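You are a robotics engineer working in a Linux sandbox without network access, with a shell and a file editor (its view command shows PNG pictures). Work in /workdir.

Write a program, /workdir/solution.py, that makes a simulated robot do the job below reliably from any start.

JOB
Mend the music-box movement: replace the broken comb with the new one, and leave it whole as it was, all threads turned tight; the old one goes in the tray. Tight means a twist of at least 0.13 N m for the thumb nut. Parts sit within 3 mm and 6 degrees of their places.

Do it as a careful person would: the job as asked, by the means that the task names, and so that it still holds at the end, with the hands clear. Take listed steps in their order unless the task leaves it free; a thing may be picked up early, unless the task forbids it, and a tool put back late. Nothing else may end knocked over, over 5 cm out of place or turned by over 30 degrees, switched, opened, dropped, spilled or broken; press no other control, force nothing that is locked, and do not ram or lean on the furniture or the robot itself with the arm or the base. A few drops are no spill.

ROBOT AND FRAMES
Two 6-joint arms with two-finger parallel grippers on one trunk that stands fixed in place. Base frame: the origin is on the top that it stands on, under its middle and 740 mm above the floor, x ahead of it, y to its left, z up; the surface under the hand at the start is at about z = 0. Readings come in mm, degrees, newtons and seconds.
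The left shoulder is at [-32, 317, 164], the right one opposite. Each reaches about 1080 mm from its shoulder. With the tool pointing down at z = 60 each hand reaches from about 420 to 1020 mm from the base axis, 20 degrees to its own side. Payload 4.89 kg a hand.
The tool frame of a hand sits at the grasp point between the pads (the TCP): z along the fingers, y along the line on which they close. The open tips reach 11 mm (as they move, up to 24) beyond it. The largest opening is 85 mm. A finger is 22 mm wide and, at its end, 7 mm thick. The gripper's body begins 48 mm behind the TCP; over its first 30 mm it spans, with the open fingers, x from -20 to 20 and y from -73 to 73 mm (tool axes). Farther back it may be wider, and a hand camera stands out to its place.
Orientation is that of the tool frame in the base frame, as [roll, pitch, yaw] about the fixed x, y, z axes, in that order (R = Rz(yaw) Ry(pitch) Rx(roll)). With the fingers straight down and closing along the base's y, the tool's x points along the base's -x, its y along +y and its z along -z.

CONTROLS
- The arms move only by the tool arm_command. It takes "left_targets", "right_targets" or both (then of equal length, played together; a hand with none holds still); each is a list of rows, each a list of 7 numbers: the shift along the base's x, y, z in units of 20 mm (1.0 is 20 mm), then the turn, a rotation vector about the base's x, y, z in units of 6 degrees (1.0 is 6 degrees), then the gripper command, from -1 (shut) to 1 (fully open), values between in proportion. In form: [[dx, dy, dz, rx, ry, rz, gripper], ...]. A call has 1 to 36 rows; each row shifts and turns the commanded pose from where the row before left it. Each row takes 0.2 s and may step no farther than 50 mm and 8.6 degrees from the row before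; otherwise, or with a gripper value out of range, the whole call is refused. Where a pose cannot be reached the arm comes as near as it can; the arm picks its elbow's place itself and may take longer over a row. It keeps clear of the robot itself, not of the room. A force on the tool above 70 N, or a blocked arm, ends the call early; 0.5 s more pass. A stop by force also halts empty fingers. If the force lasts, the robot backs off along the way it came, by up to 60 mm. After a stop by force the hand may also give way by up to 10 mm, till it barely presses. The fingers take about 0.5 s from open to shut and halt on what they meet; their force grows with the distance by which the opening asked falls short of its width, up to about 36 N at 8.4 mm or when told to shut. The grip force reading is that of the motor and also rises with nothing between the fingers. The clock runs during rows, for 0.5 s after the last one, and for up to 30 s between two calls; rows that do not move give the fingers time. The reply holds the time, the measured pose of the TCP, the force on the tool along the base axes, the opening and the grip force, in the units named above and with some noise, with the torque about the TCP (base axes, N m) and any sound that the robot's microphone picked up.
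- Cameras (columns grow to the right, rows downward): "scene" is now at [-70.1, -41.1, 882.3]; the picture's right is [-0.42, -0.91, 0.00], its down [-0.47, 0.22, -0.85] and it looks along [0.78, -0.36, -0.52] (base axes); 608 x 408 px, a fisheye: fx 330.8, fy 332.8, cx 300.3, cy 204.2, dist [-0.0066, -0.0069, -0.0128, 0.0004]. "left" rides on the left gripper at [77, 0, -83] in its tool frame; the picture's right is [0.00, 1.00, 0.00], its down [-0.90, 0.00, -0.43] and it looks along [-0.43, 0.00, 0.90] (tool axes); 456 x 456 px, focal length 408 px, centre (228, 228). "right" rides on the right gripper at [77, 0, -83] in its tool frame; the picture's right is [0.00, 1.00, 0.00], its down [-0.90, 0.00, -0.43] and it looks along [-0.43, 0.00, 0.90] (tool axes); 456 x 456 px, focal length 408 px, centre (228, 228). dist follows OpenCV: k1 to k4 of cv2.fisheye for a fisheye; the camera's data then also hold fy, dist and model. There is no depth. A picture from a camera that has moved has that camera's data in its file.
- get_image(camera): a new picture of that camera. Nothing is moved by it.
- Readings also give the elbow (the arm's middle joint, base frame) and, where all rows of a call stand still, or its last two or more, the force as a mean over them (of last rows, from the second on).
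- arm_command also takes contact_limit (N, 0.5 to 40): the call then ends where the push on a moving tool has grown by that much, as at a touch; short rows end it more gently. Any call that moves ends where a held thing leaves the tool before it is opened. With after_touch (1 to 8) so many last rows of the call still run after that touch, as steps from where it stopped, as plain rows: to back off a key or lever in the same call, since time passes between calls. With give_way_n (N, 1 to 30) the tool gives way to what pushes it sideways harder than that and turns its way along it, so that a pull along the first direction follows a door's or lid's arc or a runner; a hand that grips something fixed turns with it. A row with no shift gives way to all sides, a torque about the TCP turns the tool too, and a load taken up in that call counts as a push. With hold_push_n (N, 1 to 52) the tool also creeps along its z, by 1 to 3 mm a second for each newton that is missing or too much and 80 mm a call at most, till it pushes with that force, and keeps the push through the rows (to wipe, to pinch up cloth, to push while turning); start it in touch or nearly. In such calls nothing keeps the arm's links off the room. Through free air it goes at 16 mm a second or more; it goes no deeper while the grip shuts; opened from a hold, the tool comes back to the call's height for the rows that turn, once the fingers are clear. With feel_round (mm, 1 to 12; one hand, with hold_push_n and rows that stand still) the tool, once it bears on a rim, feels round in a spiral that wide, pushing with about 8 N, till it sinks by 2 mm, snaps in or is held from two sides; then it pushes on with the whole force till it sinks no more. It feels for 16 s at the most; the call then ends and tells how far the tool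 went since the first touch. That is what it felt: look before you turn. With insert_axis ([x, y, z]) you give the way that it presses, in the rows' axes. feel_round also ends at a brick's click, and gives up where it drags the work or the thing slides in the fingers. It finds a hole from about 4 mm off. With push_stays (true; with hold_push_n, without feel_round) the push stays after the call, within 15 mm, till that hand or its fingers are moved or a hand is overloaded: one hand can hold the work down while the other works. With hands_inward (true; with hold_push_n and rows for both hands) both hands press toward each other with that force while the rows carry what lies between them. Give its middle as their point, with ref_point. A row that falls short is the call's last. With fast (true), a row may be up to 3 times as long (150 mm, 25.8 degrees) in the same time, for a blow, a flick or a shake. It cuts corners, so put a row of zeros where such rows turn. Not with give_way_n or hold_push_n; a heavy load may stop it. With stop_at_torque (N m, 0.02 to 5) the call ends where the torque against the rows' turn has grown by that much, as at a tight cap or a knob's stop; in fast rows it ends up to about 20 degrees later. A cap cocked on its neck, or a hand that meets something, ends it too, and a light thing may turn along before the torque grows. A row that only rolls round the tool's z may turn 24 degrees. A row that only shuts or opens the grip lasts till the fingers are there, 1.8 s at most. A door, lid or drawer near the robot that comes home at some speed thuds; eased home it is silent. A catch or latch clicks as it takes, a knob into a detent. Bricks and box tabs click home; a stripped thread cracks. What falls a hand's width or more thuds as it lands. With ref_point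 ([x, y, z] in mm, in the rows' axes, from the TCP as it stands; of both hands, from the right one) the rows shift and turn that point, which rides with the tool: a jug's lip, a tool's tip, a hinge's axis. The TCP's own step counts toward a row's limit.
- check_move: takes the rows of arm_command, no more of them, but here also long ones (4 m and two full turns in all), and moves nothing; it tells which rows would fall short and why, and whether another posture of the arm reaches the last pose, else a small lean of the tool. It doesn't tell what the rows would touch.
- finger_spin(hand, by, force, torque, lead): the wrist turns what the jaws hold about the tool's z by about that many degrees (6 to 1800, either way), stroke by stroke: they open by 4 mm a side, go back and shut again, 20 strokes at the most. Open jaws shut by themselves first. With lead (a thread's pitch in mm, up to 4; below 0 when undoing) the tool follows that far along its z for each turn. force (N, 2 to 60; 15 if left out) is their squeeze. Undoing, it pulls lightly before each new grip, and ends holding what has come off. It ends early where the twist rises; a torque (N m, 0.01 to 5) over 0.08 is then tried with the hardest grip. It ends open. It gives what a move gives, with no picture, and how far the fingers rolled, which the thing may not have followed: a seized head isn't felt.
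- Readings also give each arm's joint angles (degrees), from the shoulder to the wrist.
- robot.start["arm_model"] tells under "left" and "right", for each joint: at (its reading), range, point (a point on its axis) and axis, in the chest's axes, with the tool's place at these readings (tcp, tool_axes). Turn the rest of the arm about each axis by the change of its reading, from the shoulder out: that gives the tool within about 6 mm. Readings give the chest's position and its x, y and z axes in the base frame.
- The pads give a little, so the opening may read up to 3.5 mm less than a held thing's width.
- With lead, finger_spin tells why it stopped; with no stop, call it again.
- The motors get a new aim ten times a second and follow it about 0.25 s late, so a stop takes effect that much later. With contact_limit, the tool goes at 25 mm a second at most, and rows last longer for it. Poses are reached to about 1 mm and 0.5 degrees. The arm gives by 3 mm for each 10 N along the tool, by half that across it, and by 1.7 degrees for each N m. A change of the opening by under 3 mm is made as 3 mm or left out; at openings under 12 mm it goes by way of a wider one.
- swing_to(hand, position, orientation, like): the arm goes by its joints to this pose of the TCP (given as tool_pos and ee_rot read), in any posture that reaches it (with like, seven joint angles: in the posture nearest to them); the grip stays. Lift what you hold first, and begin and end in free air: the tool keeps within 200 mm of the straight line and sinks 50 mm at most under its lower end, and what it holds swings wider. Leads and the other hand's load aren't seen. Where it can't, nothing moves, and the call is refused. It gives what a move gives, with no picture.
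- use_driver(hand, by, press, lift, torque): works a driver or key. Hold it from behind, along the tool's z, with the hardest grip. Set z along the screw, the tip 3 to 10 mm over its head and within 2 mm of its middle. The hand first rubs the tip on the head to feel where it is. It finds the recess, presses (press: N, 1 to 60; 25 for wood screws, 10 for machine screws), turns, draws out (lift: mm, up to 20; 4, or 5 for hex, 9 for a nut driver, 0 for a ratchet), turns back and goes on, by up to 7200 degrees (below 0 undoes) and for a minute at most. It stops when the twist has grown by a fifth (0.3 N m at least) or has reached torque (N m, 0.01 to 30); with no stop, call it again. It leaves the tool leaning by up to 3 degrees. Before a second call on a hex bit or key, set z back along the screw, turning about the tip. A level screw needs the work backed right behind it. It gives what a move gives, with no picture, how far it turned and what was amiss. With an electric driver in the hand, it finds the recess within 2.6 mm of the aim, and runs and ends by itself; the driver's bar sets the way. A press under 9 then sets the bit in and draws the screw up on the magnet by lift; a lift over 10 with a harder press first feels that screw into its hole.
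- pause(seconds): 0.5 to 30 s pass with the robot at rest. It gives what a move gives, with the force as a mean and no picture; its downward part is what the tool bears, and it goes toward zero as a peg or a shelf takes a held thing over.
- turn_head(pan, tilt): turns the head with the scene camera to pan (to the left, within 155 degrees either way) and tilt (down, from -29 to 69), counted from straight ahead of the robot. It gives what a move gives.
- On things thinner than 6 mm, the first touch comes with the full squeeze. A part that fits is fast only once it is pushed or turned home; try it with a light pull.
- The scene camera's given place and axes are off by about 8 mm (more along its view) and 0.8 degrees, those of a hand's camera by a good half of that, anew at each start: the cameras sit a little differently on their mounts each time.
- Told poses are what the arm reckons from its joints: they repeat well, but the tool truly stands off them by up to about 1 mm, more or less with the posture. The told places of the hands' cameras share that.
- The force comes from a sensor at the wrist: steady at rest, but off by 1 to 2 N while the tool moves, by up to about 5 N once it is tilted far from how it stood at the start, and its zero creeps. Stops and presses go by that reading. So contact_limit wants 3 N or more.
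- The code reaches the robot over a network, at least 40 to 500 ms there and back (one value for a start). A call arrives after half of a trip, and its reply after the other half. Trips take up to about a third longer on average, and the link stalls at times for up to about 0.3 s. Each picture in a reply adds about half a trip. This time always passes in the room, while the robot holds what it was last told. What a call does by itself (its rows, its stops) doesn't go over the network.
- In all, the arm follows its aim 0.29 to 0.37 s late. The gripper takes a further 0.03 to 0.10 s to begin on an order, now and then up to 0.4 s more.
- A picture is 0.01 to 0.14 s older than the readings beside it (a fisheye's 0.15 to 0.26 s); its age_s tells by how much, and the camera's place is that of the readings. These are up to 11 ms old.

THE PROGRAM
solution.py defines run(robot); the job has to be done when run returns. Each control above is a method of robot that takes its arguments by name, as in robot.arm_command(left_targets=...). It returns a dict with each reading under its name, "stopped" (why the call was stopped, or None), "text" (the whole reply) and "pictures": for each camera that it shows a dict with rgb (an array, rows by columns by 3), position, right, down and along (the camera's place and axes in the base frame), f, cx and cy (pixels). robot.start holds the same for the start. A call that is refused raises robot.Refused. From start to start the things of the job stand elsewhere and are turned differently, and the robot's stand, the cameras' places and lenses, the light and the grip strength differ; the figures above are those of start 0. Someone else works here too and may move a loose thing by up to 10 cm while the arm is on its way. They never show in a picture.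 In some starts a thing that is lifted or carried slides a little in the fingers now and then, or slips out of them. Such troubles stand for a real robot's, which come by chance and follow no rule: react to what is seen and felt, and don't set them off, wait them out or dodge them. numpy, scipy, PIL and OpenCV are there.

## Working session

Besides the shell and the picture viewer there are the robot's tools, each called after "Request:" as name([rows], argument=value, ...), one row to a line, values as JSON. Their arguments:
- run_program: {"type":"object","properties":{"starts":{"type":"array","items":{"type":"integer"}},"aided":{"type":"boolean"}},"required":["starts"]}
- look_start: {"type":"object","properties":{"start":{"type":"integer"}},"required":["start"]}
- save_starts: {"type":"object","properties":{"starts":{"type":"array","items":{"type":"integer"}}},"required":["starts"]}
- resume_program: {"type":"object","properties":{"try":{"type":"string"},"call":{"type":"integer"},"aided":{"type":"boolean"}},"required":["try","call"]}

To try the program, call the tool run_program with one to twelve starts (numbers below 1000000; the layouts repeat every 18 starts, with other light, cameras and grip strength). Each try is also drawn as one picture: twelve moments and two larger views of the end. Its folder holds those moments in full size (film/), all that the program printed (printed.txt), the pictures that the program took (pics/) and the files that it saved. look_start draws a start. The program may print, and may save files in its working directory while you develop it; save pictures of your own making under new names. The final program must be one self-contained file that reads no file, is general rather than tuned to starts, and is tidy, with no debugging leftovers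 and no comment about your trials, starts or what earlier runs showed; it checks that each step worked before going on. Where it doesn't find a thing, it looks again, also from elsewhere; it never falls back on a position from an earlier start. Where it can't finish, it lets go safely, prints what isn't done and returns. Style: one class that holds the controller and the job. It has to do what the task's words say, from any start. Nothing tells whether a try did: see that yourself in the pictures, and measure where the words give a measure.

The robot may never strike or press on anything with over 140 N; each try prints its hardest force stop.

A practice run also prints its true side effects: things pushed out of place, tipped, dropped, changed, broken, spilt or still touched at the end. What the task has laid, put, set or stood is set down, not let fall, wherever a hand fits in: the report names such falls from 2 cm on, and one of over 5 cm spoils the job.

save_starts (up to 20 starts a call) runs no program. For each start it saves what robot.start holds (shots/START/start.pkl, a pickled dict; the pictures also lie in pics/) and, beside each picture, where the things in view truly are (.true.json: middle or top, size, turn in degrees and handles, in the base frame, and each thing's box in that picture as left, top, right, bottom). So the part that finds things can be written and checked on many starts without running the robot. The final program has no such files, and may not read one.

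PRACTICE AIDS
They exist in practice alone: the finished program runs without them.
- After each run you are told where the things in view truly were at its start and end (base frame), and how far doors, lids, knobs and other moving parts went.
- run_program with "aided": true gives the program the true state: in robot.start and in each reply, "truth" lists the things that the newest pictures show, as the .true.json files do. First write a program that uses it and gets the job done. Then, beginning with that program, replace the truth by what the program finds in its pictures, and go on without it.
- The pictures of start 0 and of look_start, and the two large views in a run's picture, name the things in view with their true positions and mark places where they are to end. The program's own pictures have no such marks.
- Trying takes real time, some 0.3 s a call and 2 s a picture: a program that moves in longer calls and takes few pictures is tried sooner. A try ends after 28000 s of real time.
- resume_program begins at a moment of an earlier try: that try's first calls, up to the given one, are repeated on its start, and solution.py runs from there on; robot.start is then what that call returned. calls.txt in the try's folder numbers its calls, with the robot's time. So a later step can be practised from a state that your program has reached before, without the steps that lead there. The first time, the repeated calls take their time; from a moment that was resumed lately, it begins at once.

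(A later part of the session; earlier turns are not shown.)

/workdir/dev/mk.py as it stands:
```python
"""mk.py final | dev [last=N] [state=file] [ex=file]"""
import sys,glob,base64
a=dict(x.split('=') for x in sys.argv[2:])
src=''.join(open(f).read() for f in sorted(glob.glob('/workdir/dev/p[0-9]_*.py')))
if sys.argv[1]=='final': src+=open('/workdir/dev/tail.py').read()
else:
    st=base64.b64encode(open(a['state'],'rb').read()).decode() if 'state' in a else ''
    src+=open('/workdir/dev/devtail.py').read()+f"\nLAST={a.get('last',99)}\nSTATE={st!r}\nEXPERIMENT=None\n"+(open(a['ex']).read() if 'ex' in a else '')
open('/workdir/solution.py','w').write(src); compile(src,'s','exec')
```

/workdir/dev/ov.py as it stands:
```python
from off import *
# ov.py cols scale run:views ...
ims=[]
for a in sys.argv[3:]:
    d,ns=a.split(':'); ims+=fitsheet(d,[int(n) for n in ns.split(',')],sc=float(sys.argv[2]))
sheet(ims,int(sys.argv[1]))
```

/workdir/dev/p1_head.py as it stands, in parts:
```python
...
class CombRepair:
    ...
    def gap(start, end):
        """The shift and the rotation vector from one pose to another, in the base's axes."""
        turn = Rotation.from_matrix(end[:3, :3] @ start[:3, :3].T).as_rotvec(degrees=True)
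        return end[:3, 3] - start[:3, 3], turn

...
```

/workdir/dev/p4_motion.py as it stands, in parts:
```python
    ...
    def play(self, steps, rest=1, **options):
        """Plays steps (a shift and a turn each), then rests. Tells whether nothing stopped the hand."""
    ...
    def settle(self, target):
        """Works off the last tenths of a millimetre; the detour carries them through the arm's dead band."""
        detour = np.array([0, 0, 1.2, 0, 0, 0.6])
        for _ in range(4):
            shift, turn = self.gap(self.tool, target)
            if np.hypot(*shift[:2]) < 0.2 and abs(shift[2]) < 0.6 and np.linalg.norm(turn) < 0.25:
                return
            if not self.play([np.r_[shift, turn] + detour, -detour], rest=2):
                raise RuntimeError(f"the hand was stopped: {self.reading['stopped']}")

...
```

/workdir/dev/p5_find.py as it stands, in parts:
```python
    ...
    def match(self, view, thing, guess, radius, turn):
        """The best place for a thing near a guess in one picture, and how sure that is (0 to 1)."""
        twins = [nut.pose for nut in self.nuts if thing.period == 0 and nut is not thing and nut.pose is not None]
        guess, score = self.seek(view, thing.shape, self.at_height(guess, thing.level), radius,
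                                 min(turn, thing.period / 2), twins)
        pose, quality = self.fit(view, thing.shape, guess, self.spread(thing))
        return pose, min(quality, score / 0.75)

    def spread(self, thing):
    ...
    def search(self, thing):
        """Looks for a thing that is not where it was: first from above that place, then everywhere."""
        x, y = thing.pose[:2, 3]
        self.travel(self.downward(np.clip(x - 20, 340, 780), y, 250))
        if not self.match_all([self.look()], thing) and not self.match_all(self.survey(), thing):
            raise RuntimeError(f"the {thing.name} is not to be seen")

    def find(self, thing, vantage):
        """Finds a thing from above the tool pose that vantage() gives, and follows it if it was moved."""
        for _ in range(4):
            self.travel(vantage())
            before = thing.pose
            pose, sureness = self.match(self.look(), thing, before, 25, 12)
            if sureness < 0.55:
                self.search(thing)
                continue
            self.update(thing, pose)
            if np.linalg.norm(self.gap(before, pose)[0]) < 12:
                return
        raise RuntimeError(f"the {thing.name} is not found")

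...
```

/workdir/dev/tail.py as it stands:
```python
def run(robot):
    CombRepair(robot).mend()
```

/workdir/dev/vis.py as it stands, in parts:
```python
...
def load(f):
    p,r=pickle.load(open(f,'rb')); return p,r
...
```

```bash
cd /workdir/dev; cat > lg.sh <<'E'
#!/bin/bash
# lg.sh run [from-regex] [lines]
sed -n "/${2:-STEP}/,\$p" /workdir/runs/$1/log.txt | sed -E 's/ +/ /g; s/\[ /[/g; s/, /,/g; s/ T\[[^]]*\]//; s/arm_co //; s/_model//; s/.contact_limit.: /cl/' | head -${3:-80}
E
chmod +x lg.sh; ./lg.sh 010_start1 STEP 100
```

```text
STEP 0 finding the parts call 0
 #1 t1.2 [493.6,-556.1,346.4] [-180.0,0.1,179.9] F[0.3,0.0,-0.3] o85.1 g0.1 
 #2 t3.2 [450.0,-420.2,339.7] [-179.9,0.1,179.9] F[-0.5,-0.5,0.6] o85.1 g0.0 
 #3 t5.1 [454.0,-400.1,392.6] [-179.8,-25.6,179.9] F[-0.2,0.9,-0.5] o85.1 g0.0 
 view 1 at [454. -400.1 392.6 -0.04]
 #5 t7.9 [673.7,-400.2,391.3] [179.6,-25.6,-179.9] F[-0.8,0.9,-0.4] o85.1 g0.0 
 view 2 at [673.7 -400.2 391.3 -0.01]
 #7 t10.1 [740.5,-380.3,340.5] [-179.9,0.3,180.0] F[-0.1,0.2,0.1] o85.1 g0.0 
 view 3 at [740.5 -380.3 340.5 0.04]
 spot dust cover [420. -532. 0. -0.]
 #9 t14.1 [404.8,-531.4,134.7] [179.9,-0.2,-179.9] F[-0.1,0.7,-0.3] o85.1 g0.1 
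 #10 t18.8 [405.1,-532.4,44.7] [-179.8,0.1,-179.9] F[-0.1,0.2,0.2] o85.1 g0.0 {cl6} 
 #11 t20.6 [405.1,-532.4,44.7] [-179.8,0.1,-179.9] F[0.0,0.4,0.2] o29.5 g0.0 
 view 4 at [405.1 -532.4 44.7 0.07]
 #13 t22.6 [405.1,-532.4,44.7] [-179.8,0.1,-179.9] F[0.0,0.2,0.4] o60.5 g0.0 
 view 5 at [405.1 -532.4 44.7 0.07]
 #15 t24.6 [405.1,-532.4,44.7] [-179.8,0.1,-179.9] F[0.1,0.4,0.3] o85.1 g0.1 
 view 6 at [405.1 -532.4 44.7 0.07]
 mount (np.float64(1.0054794520547945),array([-2.26,1.59,6.07,0.03,0.03,-0.08,-0.14]))
 seek v1 movement r272 -> [582.59 -419.24 0. -48.46] score 0.65
 fit v1 movement -> [582.76 -420.56 2.14 -47.94] q 0.89 moved [1.1 -0.75 2.14 0.52]
 seek v2 movement r271 -> [583.75 -420.5 0. -48.46] score 0.80
 fit v2 movement -> [583.34 -420.91 -0.51 -47.96] q 1.00 moved [0.04 -0.59 -0.51 0.51]
 seek v3 movement r230 -> [819.16 -231.8 0. -4.62] score 0.26
 fit v3 movement -> [823.08 -234.31 0.95 -0.62] q 0.23 moved [4.11 -2.19 0.95 3.99]
 seek v1 comb r272 -> [383.87 -423.95 12. -33.33] score 0.79
 fit v1 comb -> [383.45 -423.11 13.62 -33.75] q 1.00 moved [-0.81 0.48 1.62 -0.42]
 seek v2 comb r271 -> [385.16 -421.96 12. -36.67] score 0.47
 fit v2 comb -> [384.27 -423.17 12.77 -34.05] q 1.00 moved [0.01 -1.5 0.77 2.62]
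 seek v3 comb r230 -> [759.33 -191.86 12. -177.23] score 0.33
 fit v3 comb -> [760.29 -192.32 12.58 -179.67] q 0.44 moved [-0.94 0.5 0.58 -2.44]
 seek v1 tray r272 -> [540.61 -386. 0. 42.5 ] score 0.22
 fit v1 tray -> [541.47 -386.11 0. 42.13] q 0.37 moved [0.55 -0.66 0. -0.37]
 seek v2 tray r271 -> [824.15 -326.36 0. -0. ] score 0.78
 fit v2 tray -> [826.56 -325.03 0. -0. ] q 1.00 moved [2.42 1.33 0. -0. ]
 seek v3 tray r230 -> [824.67 -325.77 0. -0. ] score 0.79
 fit v3 tray -> [827.15 -325.22 0. -0.14] q 1.00 moved [2.48 0.55 0. -0.14]
STEP 1 taking the cover off call 16
 #17 t47.6 [404.5,-531.7,135.0] [-179.8,0.1,-179.9] F[-0.2,0.0,-0.2] o85.1 g0.0 
 #18 t50.0 [583.9,-421.1,134.9] [-179.8,-0.2,131.8] F[-0.7,0.6,0.1] o50.4 g0.0 
 view 7 at [583.9 -421.1 134.9 -48.17]
 seek v7 movement r25 -> [583.34 -420.91 0. -47.96] score 0.43
 fit v7 movement -> [583.94 -421.54 -0.03 -48.1 ] q 0.72 moved [0.87 0.03 -0.03 -0.14]
 #20 t51.7 [582.6,-421.8,133.1] [179.6,0.2,131.8] F[-0.1,0.6,0.3] o50.4 g0.1 {cl6} 
 view 8 at [582.6 -421.8 133.1 -48.15]
 fit v8 movement -> [583.64 -421.42 0.07 -48.07] q 0.75 moved [-0.29 -0.14 0.09 0.02]
 fit v8 cover -> [583.49 -421.38 22.07 -47.97] q 0.96 moved [-0.12 -0.08 0. 0.1 ]
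 #22 t53.5 [583.4,-421.4,123.7] [-179.8,-0.2,132.3] F[-0.5,1.3,0.3] o50.4 g0.0 {cl6} 
 #23 t55.2 [583.4,-421.3,123.9] [-179.9,0.3,131.9] F[-0.4,0.5,-0.4] o50.4 g0.1 
 #24 t56.9 [584.1,-422.1,124.8] [179.8,-0.1,132.2] F[-0.3,0.8,-0.9] o50.4 g0.1 
 #25 t58.5 [583.6,-421.1,123.7] [-179.9,-0.1,131.7] F[0.5,0.4,-0.7] o50.4 g0.1 
 #26 t60.2 [583.5,-421.0,124.5] [-179.9,-0.1,132.3] F[0.4,0.3,-0.6] o50.4 g0.0 
 #27 t63.2 [583.6,-421.4,111.4] [-179.9,-0.1,131.8] F[0.2,1.0,0.7] o50.4 g0.1 {cl4} 
 feel left 1.33
 #28 t65.5 [583.5,-421.3,111.7] [-179.9,-0.1,131.8] F[0.1,0.8,3.1] o23.6 g43.0 
 view 9 at [583.5 -421.3 111.7 -48.21]
 fit v9 cover -> [583.76 -421.54 22.07 -48.01] q 0.88 moved [0.37 0.06 0. -0.03]
 hold [-0.58 0.16 89.63] was [-0.21 0.1 89.63] turn [-0. 0. 0.03]
 #30 t67.5 [583.0,-420.9,118.6] [-179.9,-0.1,131.8] F[-0.1,1.2,-2.2] o23.6 g42.3 
 spot dust cover [816. -464. 0. -0.]
 #31 t69.2 [583.4,-421.2,170.2] [-179.9,-0.1,131.8] F[0.0,0.3,-2.4] o23.6 g42.9 
 #32 t72.6 [816.2,-464.7,169.7] [179.8,0.1,179.9] F[-0.2,1.0,-2.5] o23.6 g42.3 
 #33 t76.7 [816.2,-464.2,99.4] [-179.8,-0.2,179.9] F[-0.6,0.4,-2.2] o23.6 g42.8 {cl4} 
 #34 t79.3 [815.8,-464.5,89.8] [-179.8,-0.2,179.9] F[-0.1,0.7,-1.4] o23.6 g42.2 {cl4} STOP stopped in row 10 (right hand): the force on the tool changed by as much as was asked; the commanded pose now lies on the row's line,as far along as the tool got
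 feel left 8.17
 #35 t81.0 [815.8,-464.5,89.8] [-179.8,-0.3,179.9] F[-0.6,0.4,0.4] o49.7 g0.0 
 #36 t83.2 [815.5,-464.3,110.0] [-179.8,-0.3,179.9] F[-0.5,0.4,0.1] o49.7 g0.0 
STEP 2 undoing a thumb nut call 36
 #37 t84.5 [815.4,-464.2,117.7] [-179.8,-0.2,179.9] F[-0.7,0.4,-0.2] o49.7 g0.0 
 #38 t87.4 [531.0,-404.6,117.3] [179.8,0.4,131.4] F[-0.8,0.5,-0.8] o35.6 g0.0 
 view 10 at [531. -404.6 117.3 -48.55]
 seek v10 movement r25 -> [581.28 -419.06 0. -48.07] score 0.48
 fit v10 movement -> [583.01 -421.1 0.59 -48.1 ] q 0.81 moved [2.67 -0.08 0.59 -0.02]
 #40 t89.4 [530.7,-405.3,104.0] [179.9,-0.1,132.0] F[-0.4,0.1,-0.4] o35.6 g0.0 {cl6} 
 view 11 at [530.7 -405.3 104. -48.01]
 fit v11 movement -> [583.02 -421.27 0.59 -48.08] q 0.78 moved [0.13 -0.1 0. 0.02]
 fit v11 nut -> [530.57 -404.74 53.59 -48.08] q 0.61 moved [-0.34 0.02 0. -0. ]
 #42 t91.3 [530.4,-404.7,95.1] [-179.6,0.0,132.0] F[-0.9,0.3,0.1] o35.6 g0.0 {cl6} 
 #43 t92.9 [530.5,-404.6,96.2] [179.9,-0.1,131.9] F[0.0,0.8,-0.5] o35.6 g0.0 
 #44 t96.2 [530.8,-405.0,79.9] [179.9,0.0,131.9] F[-0.8,0.4,0.5] o35.6 g0.1 {cl4} 
 feel left -0.19
 #45 finger t161.2 [530.9,-405.1,81.6] [179.5,0.1,-48.1] F[-0.6,0.6,-0.3] o32.4 g0.0 {'force': 30,'by': -1800,'lead': -0.8} 
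 fingers rolled: -900.0 | strokes: 6
 #46 finger t236.2 [530.1,-405.1,83.3] [179.9,-0.7,-48.1] F[-0.7,0.3,-1.0] o32.4 g0.0 {'force': 30,'by': -1800,'lead': -0.8} 
 fingers rolled: -900.0 | strokes: 6
 #47 finger t282.0 [529.6,-404.8,88.7] [-179.8,-0.8,-48.2] F[-0.7,0.5,-1.5] o22.0 g42.9 {'force': 30,'by': -1800,'lead': -0.8} STOP it has come off its thread and is still held
 fingers rolled: -540.0 | strokes: 4 | stopped: it has come off its thread and is still held
 view 12 at [529.6 -404.8 88.7 131.8]
 fit v12 nut -> [529.88 -404.92 62.2 131.8 ] q 0.71 moved [0.08 -0.02 0. -0. ]
 hold [-0.08 -0.02 26.5 ] was [0. 0. 26.5] turn [0. 0. 0.]
 #49 t284.2 [529.8,-404.9,101.4] [-179.8,-0.8,-48.2] F[-0.2,0.8,-1.2] o22.0 g42.8 
 spot thumb nut [444. -320. 0. -0.]
 #50 t285.4 [529.4,-404.8,117.8] [-179.8,-0.8,-48.2] F[-1.0,0.2,-1.2] o22.0 g43.1 
 #51 t290.1 [444.3,-319.7,118.1] [-179.9,0.0,-179.9] F[-1.1,0.5,-1.1] o22.0 g42.7 
 #52 t294.5 [444.6,-319.7,36.0] [-179.9,0.0,-180.0] F[-0.9,-0.1,-0.3] o22.0 g42.8 {cl4} 
 #53 t297.2 [444.1,-320.1,26.4] [-180.0,0.0,-180.0] F[-0.4,0.6,-0.1] o22.0 g42.9 {cl4} STOP stopped in row 10 (right hand): the force on the tool changed by as much as was asked; the commanded pose now lies on the row's line,as far along as the tool got
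 feel left 7.90
 #54 t298.9 [444.1,-320.2,26.4] [179.7,0.3,180.0] F[-0.5,0.1,-0.3] o36.4 g0.1 
 #55 t301.1 [443.6,-319.9,45.8] [179.7,0.3,180.0] F[-0.7,0.2,-0.8] o36.4 g0.0 
STEP 3 undoing a thumb nut call 55
```

```bash
cd /workdir/dev; ./lg.sh 010_start1 'STEP 3' 18; python3 ov.py 4 1.1 010_start1:7,8,9,10,11,12,13,14
```

```text
STEP 3 undoing a thumb nut call 55
 #56 t302.8 [443.8,-319.9,118.8] [179.7,-0.1,-180.0] F[-1.0,0.3,-0.8] o36.4 g0.1 
 #57 t305.2 [566.8,-445.8,118.0] [179.8,0.0,132.0] F[-0.8,0.7,0.0] o36.4 g0.0 
 view 13 at [566.8 -445.8 118. -47.96]
 seek v13 movement r25 -> [580.67 -418.91 0. -48.08] score 0.38
 fit v13 movement -> [582.05 -421.05 0.8 -47.83] q 0.92 moved [2.52 -0.4 0.8 0.25]
 #59 t308.1 [563.0,-420.8,250.3] [-179.8,-0.1,180.0] F[-0.6,0.2,-0.9] o36.4 g0.1 
 view 14 at [563. -420.8 250.3 -0.05]
 seek v14 movement r181 -> [582.33 -421.3 0. -48.46] score 0.72
 fit v14 movement -> [582.33 -420.94 0.92 -47.75] q 0.91 moved [-0.26 0.23 0.92 0.71]
 #61 t312.4 [566.9,-444.6,117.2] [-179.9,0.5,132.0] F[-0.5,0.9,-0.4] o36.4 g0.0 
 view 15 at [566.9 -444.6 117.2 -47.92]
 seek v15 movement r25 -> [579.97 -420.94 0. -47.75] score 0.37
 fit v15 movement -> [582.08 -421.01 0.56 -47.88] q 0.94 moved [1.46 1.52 0.56 -0.12]
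 #63 t315.3 [562.2,-420.6,250.5] [180.0,-0.1,-179.8] F[-0.6,0.2,-1.5] o36.4 g0.0 
 view 16 at [562.2 -420.6 250.5 0.22]
 seek v16 movement r181 -> [584.07 -422.16 0. -48.46] score 0.71
 fit v16 movement -> [582.59 -420.76 0.6 -47.76] q 0.91 moved [-2.03 -0.18 0.6 0.71]
```

View /workdir/pics/a.png

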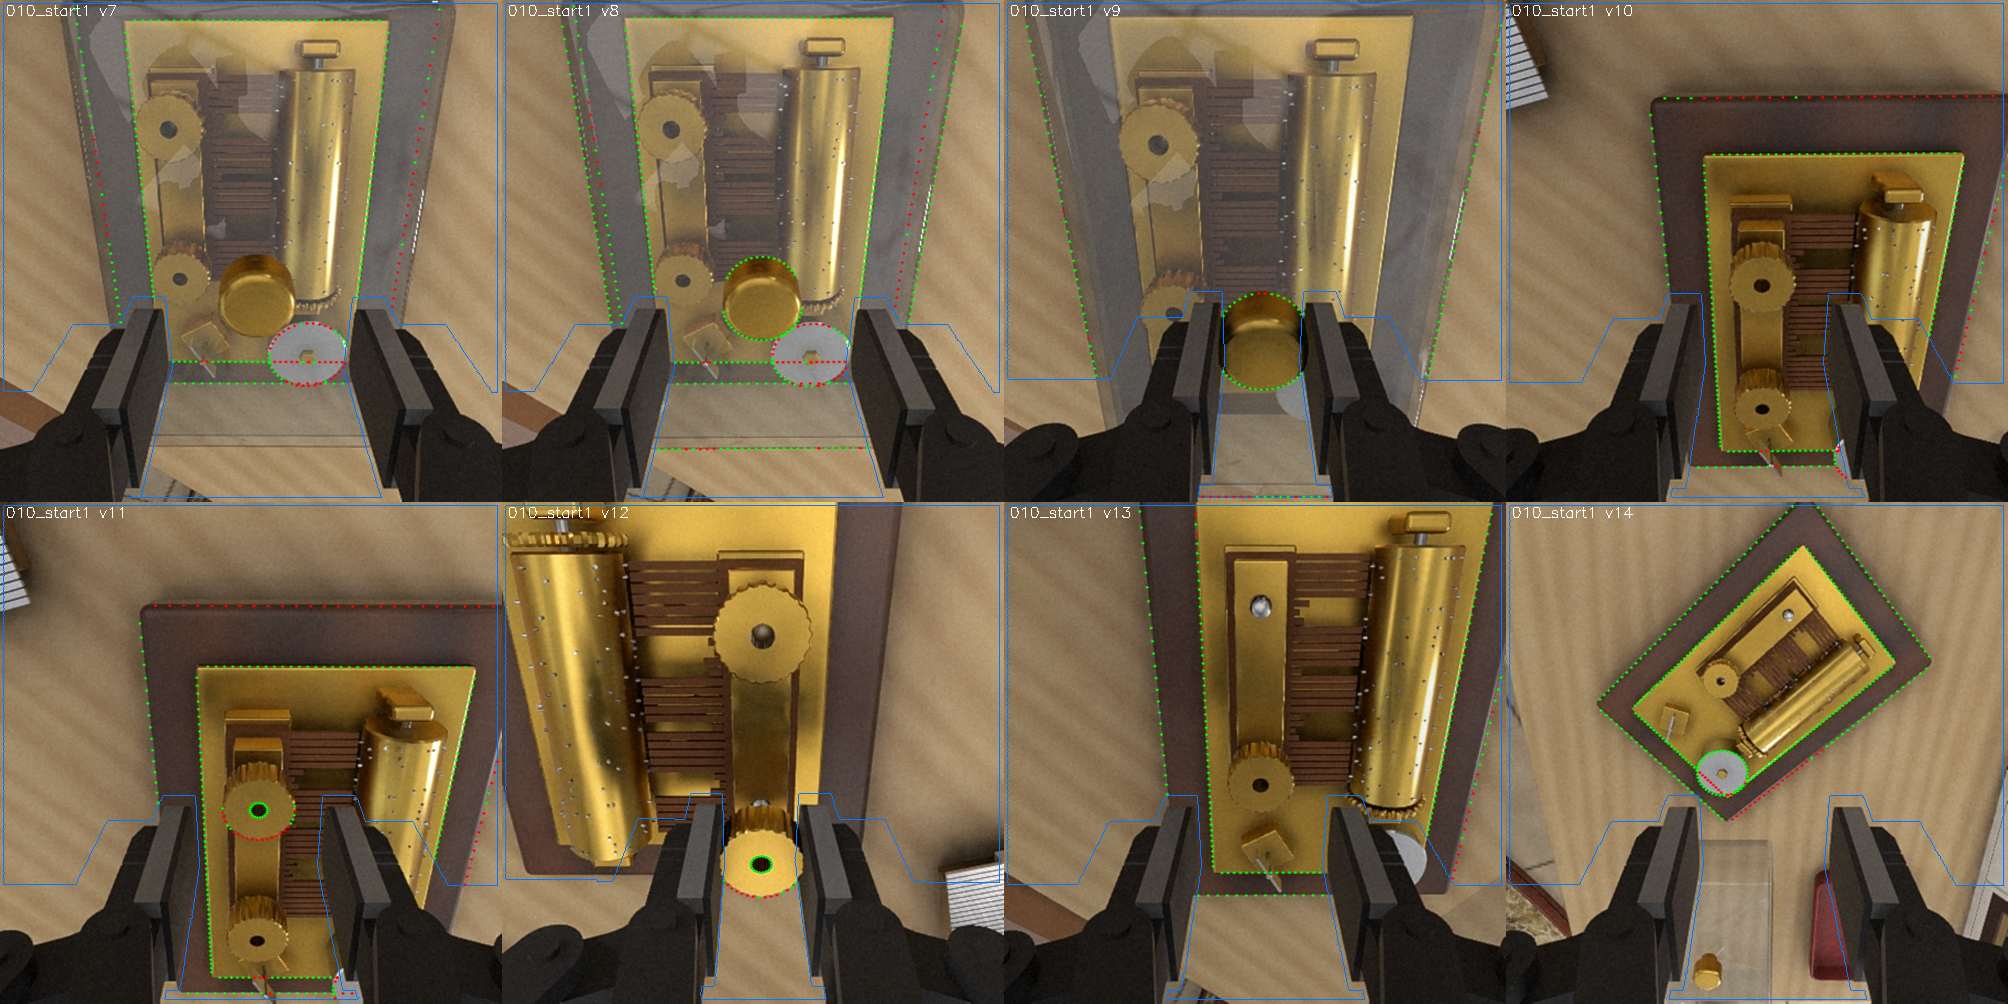

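```bash
cd /workdir/dev; python3 - <<'E'
import pickle,numpy as np,glob
np.set_printoptions(suppress=True,precision=2,linewidth=200)
L=pickle.load(open(glob.glob('../runs/*/L.pkl')[0],'rb'))
last=None
for t,c,q,rc,rq,j in L:
    if last is None or np.abs(q-last[0]).max()>.15 or np.abs(rq-last[1]).max()>.12: print(t,c,rc,'err',q-c,rq-rc)
    last=(q,rq)
E
head -c 1500 ../runs/010_start1/calls.txt | tail -c 700
```

```text
0 [0. 0. 0.] [0. 0. 0.] err [ 0.4 -0.1 -1. ] [0.03 0.09 0.  ]
t0 [0.8 0.  0. ] [0. 0. 0.] err [ 0.3 -0.2 -0.8] [0.03 0.09 0.  ]
t0 [0.4 0.  0. ] [0. 0. 0.] err [-0.2 -0.1 -0.7] [ 0.03  0.09 -0.1 ]
t0 [-0.4  0.   0. ] [0. 0. 0.] err [ 0.1 -1.  -1. ] [0.03 0.09 0.  ]
t0 [0.4 0.  0. ] [0. 0. 0.] err [-0.5  0.  -0.8] [ 0.03  0.09 -0.1 ]
t0 [-0.6  0.   0. ] [0. 0. 0.] err [-0.5 -0.5  0. ] [ 0.03  0.09 -0.1 ]
t0 [0.4 0.  0. ] [0. 0. 0.] err [-0.3 -0.9 -0.2] [0.03 0.09 0.  ]
t0 [-0.6  0.   0. ] [0. 0. 0.] err [-0.3 -0.3 -0.3] [0.03 0.09 0.  ]
t1 [-0.6  0.8  0. ] [0. 0. 0.] err [ 0.1 -0.4 -0.1] [0.03 0.09 0.  ]
t1 [-0.6  0.4  0. ] [0. 0. 0.] err [-0.1 -0.9 -0.3] [0.03 0.09 0.  ]
t1 [-0.6  0.2  0. ] [0. 0. 0.] err [ 0.  -0.5 -0.4] [0.03 0.09 0.  ]
t1 [-0.6 -0.6  0. ] [0. 0. 0.] err [-0.6 -0.5 -0.2] [0.03 0.09 0.  ]
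t1 [-0.6 -0.1  0. ] [0. 0. 0.] err [-0.1 -0.1 -0.2] [ 0.03  0.09 -0.1 ]
t1 [-0.6 -0.6  0. ] [0. 0. 0.] err [-0.6 -0.8 -0.3] [0.03 0.09 0.  ]
t1 [-0.6  0.4  0. ] [0. 0. 0.] err [-0.2 -0.6 -0.2] [0.03 0.09 0.  ]
t1 [-0.6 -0.6  0. ] [0. 0. 0.] err [-0.5 -0.6 -0.3] [0.03 0.09 0.  ]
r2 [-0.6 -0.6  0. ] [0.  0.  0.3] err [-0.6 -0.5 -0.3] [0.03 0.09 0.1 ]
r2 [-0.6 -0.6  0. ] [0.  0.  0.1] err [-0.6 -0.5 -0.4] [ 0.03  0.09 -0.1 ]
r2 [-0.6 -0.6  0. ] [0.  0.  0.4] err [-0.6 -0.5 -0.4] [ 0.03  0.09 -0.  ]
r2 [-0.6 -0.6  0. ] [ 0.   0.  -0.2] err [-0.6 -0.5 -0.4] [0.03 0.09 0.1 ]
r0 [-0.6 -0.6  0. ] [ 0.4  0.  -0.2] err [-0.6 -0.7 -0.5] [ 0.07 -0.17  0.2 ]
r0 [-0.6 -0.6  0. ] [ 0.1  0.  -0.2] err [-0.6 -0.6 -0.5] [-0.07  0.09  0.2 ]
r0 [-0.6 -0.6  0. ] [ 0.4  0.  -0.2] err [-0.5 -0.6 -0.5] [ 0.07 -0.17  0.2 ]
r0 [-0.6 -0.6  0. ] [-0.2 -0.  -0.2] err [-0.6 -0.6 -0.5] [0.23 0.09 0.1 ]
up [-0.6 -0.6 10. ] [-0.2 -0.  -0.2] err [-0.5 -0.6 -0.1] [0.2 0.  0.2]
dn [-0.6 -0.6  0. ] [-0.2 -0.  -0.2] err [-0.6 -0.7 -0.2] [0.23 0.09 0.2 ]
up [-0.6 -0.6 10. ] [-0.2 -0.  -0.2] err [-0.2 -0.6  0. ] [0.23 0.09 0.2 ]
dn [-0.6 -0.6  0. ] [-0.2 -0.  -0.2] err [-0.1 -0.8 -0.4] [0.23 0.09 0.1 ]
up [-0.6 -0.6 10. ] [-0.2 -0.  -0.2] err [ 0.  -0.7 -0.5] [0.23 0.09 0.2 ]
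dn [-0.6 -0.6  0. ] [-0.2 -0.  -0.2] err [-0.4 -0.7 -0.5] [0.23 0.09 0.2 ]
up [-0.6 -0.6 10. ] [-0.2 -0.  -0.2] err [-0.4 -0.6 -0.3] [0.23 0.09 0.2 ]
dn [-0.6 -0.6  0. ] [-0.2 -0.  -0.2] err [-0.1 -0.9 -0.5] [0.23 0.09 0.2 ]
out [2.4 2.4 0. ] [-0.2 -0.  -0.2] err [-0.5 -0.6 -0.5] [0.23 0.09 0.1 ]
in [-0.6 -0.6  0. ] [-0.2 -0.  -0.2] err [ 0.3 -0.5 -0.6] [0.33 0.06 0.2 ]
out [2.4 2.4 0. ] [-0.2 -0.  -0.2] err [-0.1 -0.2 -0.4] [0.23 0.09 0.1 ]
in [-0.6 -0.6  0. ] [-0.2 -0.  -0.2] err [ 0.2 -0.9 -0.6] [0.33 0.06 0.2 ]
out [2.4 2.4 0. ] [-0.2 -0.  -0.2] err [-0.3 -0.3 -0.7] [0.23 0.09 0.1 ]
in [-0.6 -0.6  0. ] [-0.2 -0.  -0.2] err [ 0.  -0.9 -0.6] [0.33 0.06 0.2 ]
nd
39 87.6 s get_image
40 89.4 s arm_command
41 89.7 s get_image
42 91.3 s arm_command
43 92.9 s arm_command
44 96.2 s arm_command
45 161.2 s finger_spin
46 236.2 s finger_spin
47 282.0 s finger_spin
48 282.2 s get_image
49 284.2 s arm_command
50 285.4 s arm_command
51 290.1 s arm_command
52 294.5 s arm_command
53 297.2 s arm_command
54 298.9 s arm_command
55 301.1 s arm_command
56 302.8 s arm_command
57 305.2 s arm_command
58 305.4 s get_image
59 308.1 s arm_command
60 308.3 s get_image
61 312.4 s arm_command
62 312.7 s get_image
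63 315.3 s arm_command
64 315.6 s get_image
65 319.7 s arm_command
66 319.9 s get_image
67 322.4 s arm_command
68 322.6 s get_image
69 326.7 s arm_command
70 326.9
```

```bash
cd /workdir/dev; python3 - <<'E'
s=open('p5_find.py').read()
s=s.replace('''        return pose, min(quality, score / 0.75)
''','''        return pose, quality if turn < 90 else min(quality, score / 0.75)
''')
open('p5_find.py','w').write(s)
s=open('p4_motion.py').read()
i=s.index('        detour = np.array'); k=s.index('                raise RuntimeError',i)
s=s[:i]+'''        for _ in range(4):
            shift, turn = self.gap(self.tool, target)
            askew = np.linalg.norm(turn) > 0.4 or abs(turn[2]) > 0.25
            if np.hypot(*shift[:2]) < 0.3 and not askew:
                return
            detour = np.array([0, 0, 1.5, 0, 0, 0.7 * askew])
            if not self.play([np.r_[shift, turn * askew] + detour, -detour], rest=2):
'''+s[k:]
open('p4_motion.py','w').write(s)
E
python3 mk.py dev state=../runs/010_start1/state3_55.pkl
```

```text
(no output)
```

Request:
resume_program(try="010_start1", call=55, aided=true)

```text
start 1: the program ran to its end; ended at 615 s after 74 calls; force stops 0; side effects: none; picture: runs/011_start1/film.png
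truly, at the start (base frame, mm): music box movement middle [583.0, -421.0, 31.0], turned -48.0 degrees; new comb middle [389.0, -414.0, 16.0], turned -34.0 degrees; clamp bar middle [549.0, -425.0, 48.0], turned -48.0 degrees; dust cover middle [583.0, -421.0, 61.0], turned -48.0 degrees; thumb nut middle [531.0, -405.0, 61.0], turned -48.0 degrees; thumb nut middle [567.0, -445.0, 61.0], turned -48.0 degrees; broken comb middle [558.0, -417.0, 40.0], turned -48.0 degrees; scrap top [825.0, -325.0, 4.0], turned 0.0 degrees; music box leaflet middle [716.0, -124.0, 133.0], turned 0.0 degrees; cone holder middle [644.0, 54.0, 20.0], turned 180.0 degrees; cone cup middle [535.0, 49.0, 6.0], turned 180.0 degrees; cone holder middle [632.0, 127.0, 20.0], turned 180.0 degrees; cone cup middle [530.0, 137.0, 6.0], turned 180.0 degrees; comb rest middle [389.0, -415.0, 6.0], turned -34.0 degrees; thread stand leaflet middle [280.0, -134.0, 133.0], turned 180.0 degrees; cone holder middle [620.0, 200.0, 20.0], turned 180.0 degrees
truly, at the end (base frame, mm): music box movement middle [582.0, -422.0, 31.0], turned -48.0 degrees; new comb middle [389.0, -414.0, 16.0], turned -34.0 degrees; dust cover middle [816.0, -464.0, 39.0], turned 0.0 degrees; broken comb middle [556.0, -417.0, 40.0], turned -48.0 degrees; scrap top [825.0, -325.0, 4.0], turned 0.0 degrees; music box leaflet middle [716.0, -124.0, 133.0], turned 0.0 degrees; tray middle [825.0, -325.0, 11.0], turned 0.0 degrees; cone holder middle [644.0, 54.0, 20.0], turned 180.0 degrees; cone cup middle [535.0, 49.0, 6.0], turned 180.0 degrees; cone holder middle [632.0, 127.0, 20.0], turned 180.0 degrees; cone cup middle [530.0, 137.0, 6.0], turned 180.0 degrees; thread stand leaflet middle [280.0, -134.0, 133.0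], turned 180.0 degrees; cone holder middle [620.0, 200.0, 20.0], turned 180.0 degrees; thread guide middle [739.0, 143.0, 11.0], turned -155.0 degrees; cone cup middle [525.0, 225.0, 6.0], turned 180.0 degrees; thread stand base middle [350.0, 150.0, 34.0], turned 180.0 degrees
Trying again: the fingers missed the old comb.
Trying again: the hand does not reach its aim.
Trying again: the fingers missed the old comb.
Trying again: the hand does not reach its aim.
Trying again: the fingers missed the old comb.
Trying again: the hand does not reach its aim.
Not done: laying the old comb in the tray; fitting the new comb; fitting the clamp bar; tightening a thumb nut; tightening a thumb nut; putting the cover back
```

```bash
cd /workdir/dev; ./lg.sh 011_start1 'STEP 4' 62 | cut -c1-200; python3 ov.py 4 1.1 011_start1:4,5,6,7,8,9,10,11
```

```text
STEP 4 taking the clamp bar off call 74
 #75 t522.9 [491.8,-527.9,118.3] [-179.9,-0.1,179.8] F[0.0,0.4,-0.9] o36.4 g0.0 
 #76 t525.2 [547.6,-425.4,118.3] [179.8,0.4,132.3] F[-0.1,-0.2,0.0] o28.4 g0.1 
 view 4 at [547.6 -425.4 118.3 -47.66]
 seek v4 movement r25 -> [581.99 -421.18 0. -47.92] score 0.42
 fit v4 movement -> [581.08 -421.25 0.59 -48.43] q 0.92 moved [-0.57 -0.72 0.59 -0.51]
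 #78 t527.8 [547.4,-425.2,88.1] [179.8,-0.1,131.4] F[-0.3,-0.2,-0.2] o28.4 g0.1 {cl6} 
 view 5 at [547.4 -425.2 88.1 -48.62]
 fit v5 movement -> [581.27 -421.4 0.44 -48.46] q 0.96 moved [0.25 0.05 -0.15 -0.03]
 fit v5 bar -> [546.97 -425.64 44.44 -48.65] q 0.65 moved [0.42 -0.48 0. -0.19]
 #80 t529.6 [546.6,-425.7,80.1] [-179.6,-0.1,131.4] F[-1.1,0.4,0.1] o28.4 g0.0 {cl6} 
 #81 t531.3 [547.0,-425.3,80.5] [179.7,-0.1,131.5] F[-0.7,0.3,0.0] o28.4 g0.0 
 #82 t533.0 [547.0,-425.3,80.2] [179.7,-0.1,131.5] F[-0.4,0.8,-1.0] o28.4 g0.1 
 #83 t534.6 [546.7,-426.1,81.1] [179.7,-0.1,131.5] F[-0.3,0.8,0.1] o28.4 g0.1 
 #84 t536.2 [547.1,-425.4,80.4] [179.7,-0.1,131.5] F[-0.3,0.6,-0.4] o28.4 g0.0 
 #85 t538.7 [547.1,-425.6,70.6] [-179.9,0.3,131.1] F[-0.5,0.5,0.0] o28.4 g0.0 {cl4} 
 feel left 0.16
 #86 t540.5 [547.0,-425.6,70.6] [-179.9,0.3,131.1] F[-0.5,0.5,0.1] o16.0 g43.1 
 view 6 at [547. -425.6 70.6 -48.91]
 fit v6 bar -> [547.1 -425.15 44.44 -48.51] q 0.56 moved [-0.23 0.43 0. 0.15]
 hold [0.37 0.43 26.16] was [0.13 -0. 26.16] turn [-0. -0. -0.15]
 #88 t543.6 [547.0,-425.3,91.3] [-179.9,0.3,131.1] F[-1.1,0.3,-1.5] o16.0 g42.8 
 spot clamp bar [396. -560. 0. -0.]
 #89 t545.0 [547.2,-425.3,117.9] [-179.9,0.3,131.0] F[-0.6,0.9,-2.0] o16.0 g42.8 
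 #90 t548.3 [394.9,-560.4,118.0] [-179.6,0.3,179.7] F[0.1,0.3,-0.8] o16.0 g42.7 
 #91 t552.7 [397.2,-560.6,36.2] [179.9,0.6,179.7] F[-0.4,0.0,-1.6] o16.0 g42.6 {cl4} 
 #92 t555.1 [396.8,-560.2,28.6] [179.9,-0.1,179.7] F[0.1,0.3,0.2] o16.0 g42.8 {cl4} STOP stopped in row 8 (right hand): the force on the tool changed by as much as was asked; the commanded pose now li
 feel left 10.43
 #93 t556.7 [396.8,-560.2,28.6] [179.9,-0.1,179.7] F[0.1,0.1,-0.1] o28.1 g0.0 
 #94 t559.0 [396.8,-560.2,48.2] [179.9,-0.1,179.7] F[0.1,-0.1,-1.5] o28.1 g0.1 
STEP 5 laying the old comb in the tray call 94
 #95 t560.4 [396.9,-560.2,118.9] [180.0,-0.1,179.7] F[-0.9,0.3,-0.8] o28.1 g0.1 
 #96 t562.9 [553.0,-419.6,117.7] [179.9,0.3,-138.8] F[-1.5,0.3,-0.2] o85.1 g0.0 
 view 7 at [553. -419.6 117.7 41.29]
 seek v7 movement r25 -> [581.27 -421.4 0. -48.46] score 0.51
 fit v7 movement -> [581.15 -421.01 0.34 -48.47] q 0.71 moved [-0.37 0.16 0.34 -0.01]
 #98 t566.5 [553.0,-419.7,65.9] [179.8,0.2,-138.3] F[-0.1,0.6,-0.3] o85.1 g0.1 {cl6} 
 view 8 at [553. -419.7 65.9 41.76]
 fit v8 movement -> [581.26 -424.2 4.63 -48.69] q 0.60 moved [2.47 -2.03 4.29 -0.22]
 fit v8 old_comb -> [546.84 -428.17 40.63 -48.51] q 0.67 moved [0.26 -0.48 0. 0.17]
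 #100 t568.2 [552.4,-423.5,63.0] [-179.6,-0.3,-138.3] F[0.1,1.7,-0.2] o85.1 g0.0 {cl6} 
 #101 t569.8 [553.0,-422.7,62.6] [-180.0,0.1,-138.7] F[-1.1,0.6,-0.4] o85.1 g0.0 
 #102 t572.1 [553.3,-422.8,54.7] [179.8,0.1,-138.7] F[-1.0,-0.4,2.6] o85.1 g0.1 {cl4} 
 feel left 1.07
 #103 t573.9 [552.7,-421.0,63.5] [180.0,0.2,-138.7] F[-6.6,5.1,24.5] o58.3 g42.7 
 #104 t576.0 [552.5,-420.9,63.1] [180.0,0.2,-138.7] F[-0.6,0.2,-0.9] o85.1 g0.0 
TROUBLE RuntimeError('the fingers missed the old comb')
STEP 5 laying the old comb in the tray call 104
 #105 t577.5 [553.0,-422.9,108.4] [-179.9,0.2,-138.7] F[-0.9,0.8,-0.7] o85.1 g0.0 
TROUBLE RuntimeError('the hand does not reach its aim')
STEP 5 laying the old comb in the tray call 105
 #106 t578.7 [552.9,-422.8,118.1] [180.0,0.2,-138.7] F[-0.8,1.0,-1.4] o85.1 g0.0 
 #107 t580.0 [553.1,-422.9,118.2] [179.7,-0.2,-138.3] F[-0.6,0.4,-1.2] o85.1 g0.1 
 view 9 at [553.1 -422.9 118.2 41.74]
 seek v9 movement r25 -> [581.26 -421.85 0. -48.69] score 0.52
 fit v9 movement -> [581.84 -421.74 0.21 -48.37] q 0.74 moved [0.3 0.51 0.21 0.31]
 #109 t583.6 [552.3,-419.7,66.0] [-179.8,-0.2,-138.3] F[-0.6,0.7,-0.8] o85.1 g0.1 {cl6} 
 view 10 at [552.3 -419.7 66. 41.72]
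 fit v10 movement -> [582. -425.03 4.73 -48.59] q 0.61 moved [2.57 -2.07 4.53 -0.22]
 fit v10 old_comb -> [547.24 -428.41 40.73 -48.45] q 0.80 moved [-0.45 -0.31 0. 0.15]
 #111 t585.3 [553.7,-422.5,63.2] [-179.9,0.3,-138.8] F[-0.8,1.1,-0.4] o85.1 g0.0 {cl6} 
 #112 t586.9 [553.2,-423.3,62.2] [179.7,-0.1,-138.4] F[-0.5,0.5,-0.9] o85.1 g0.1 
```

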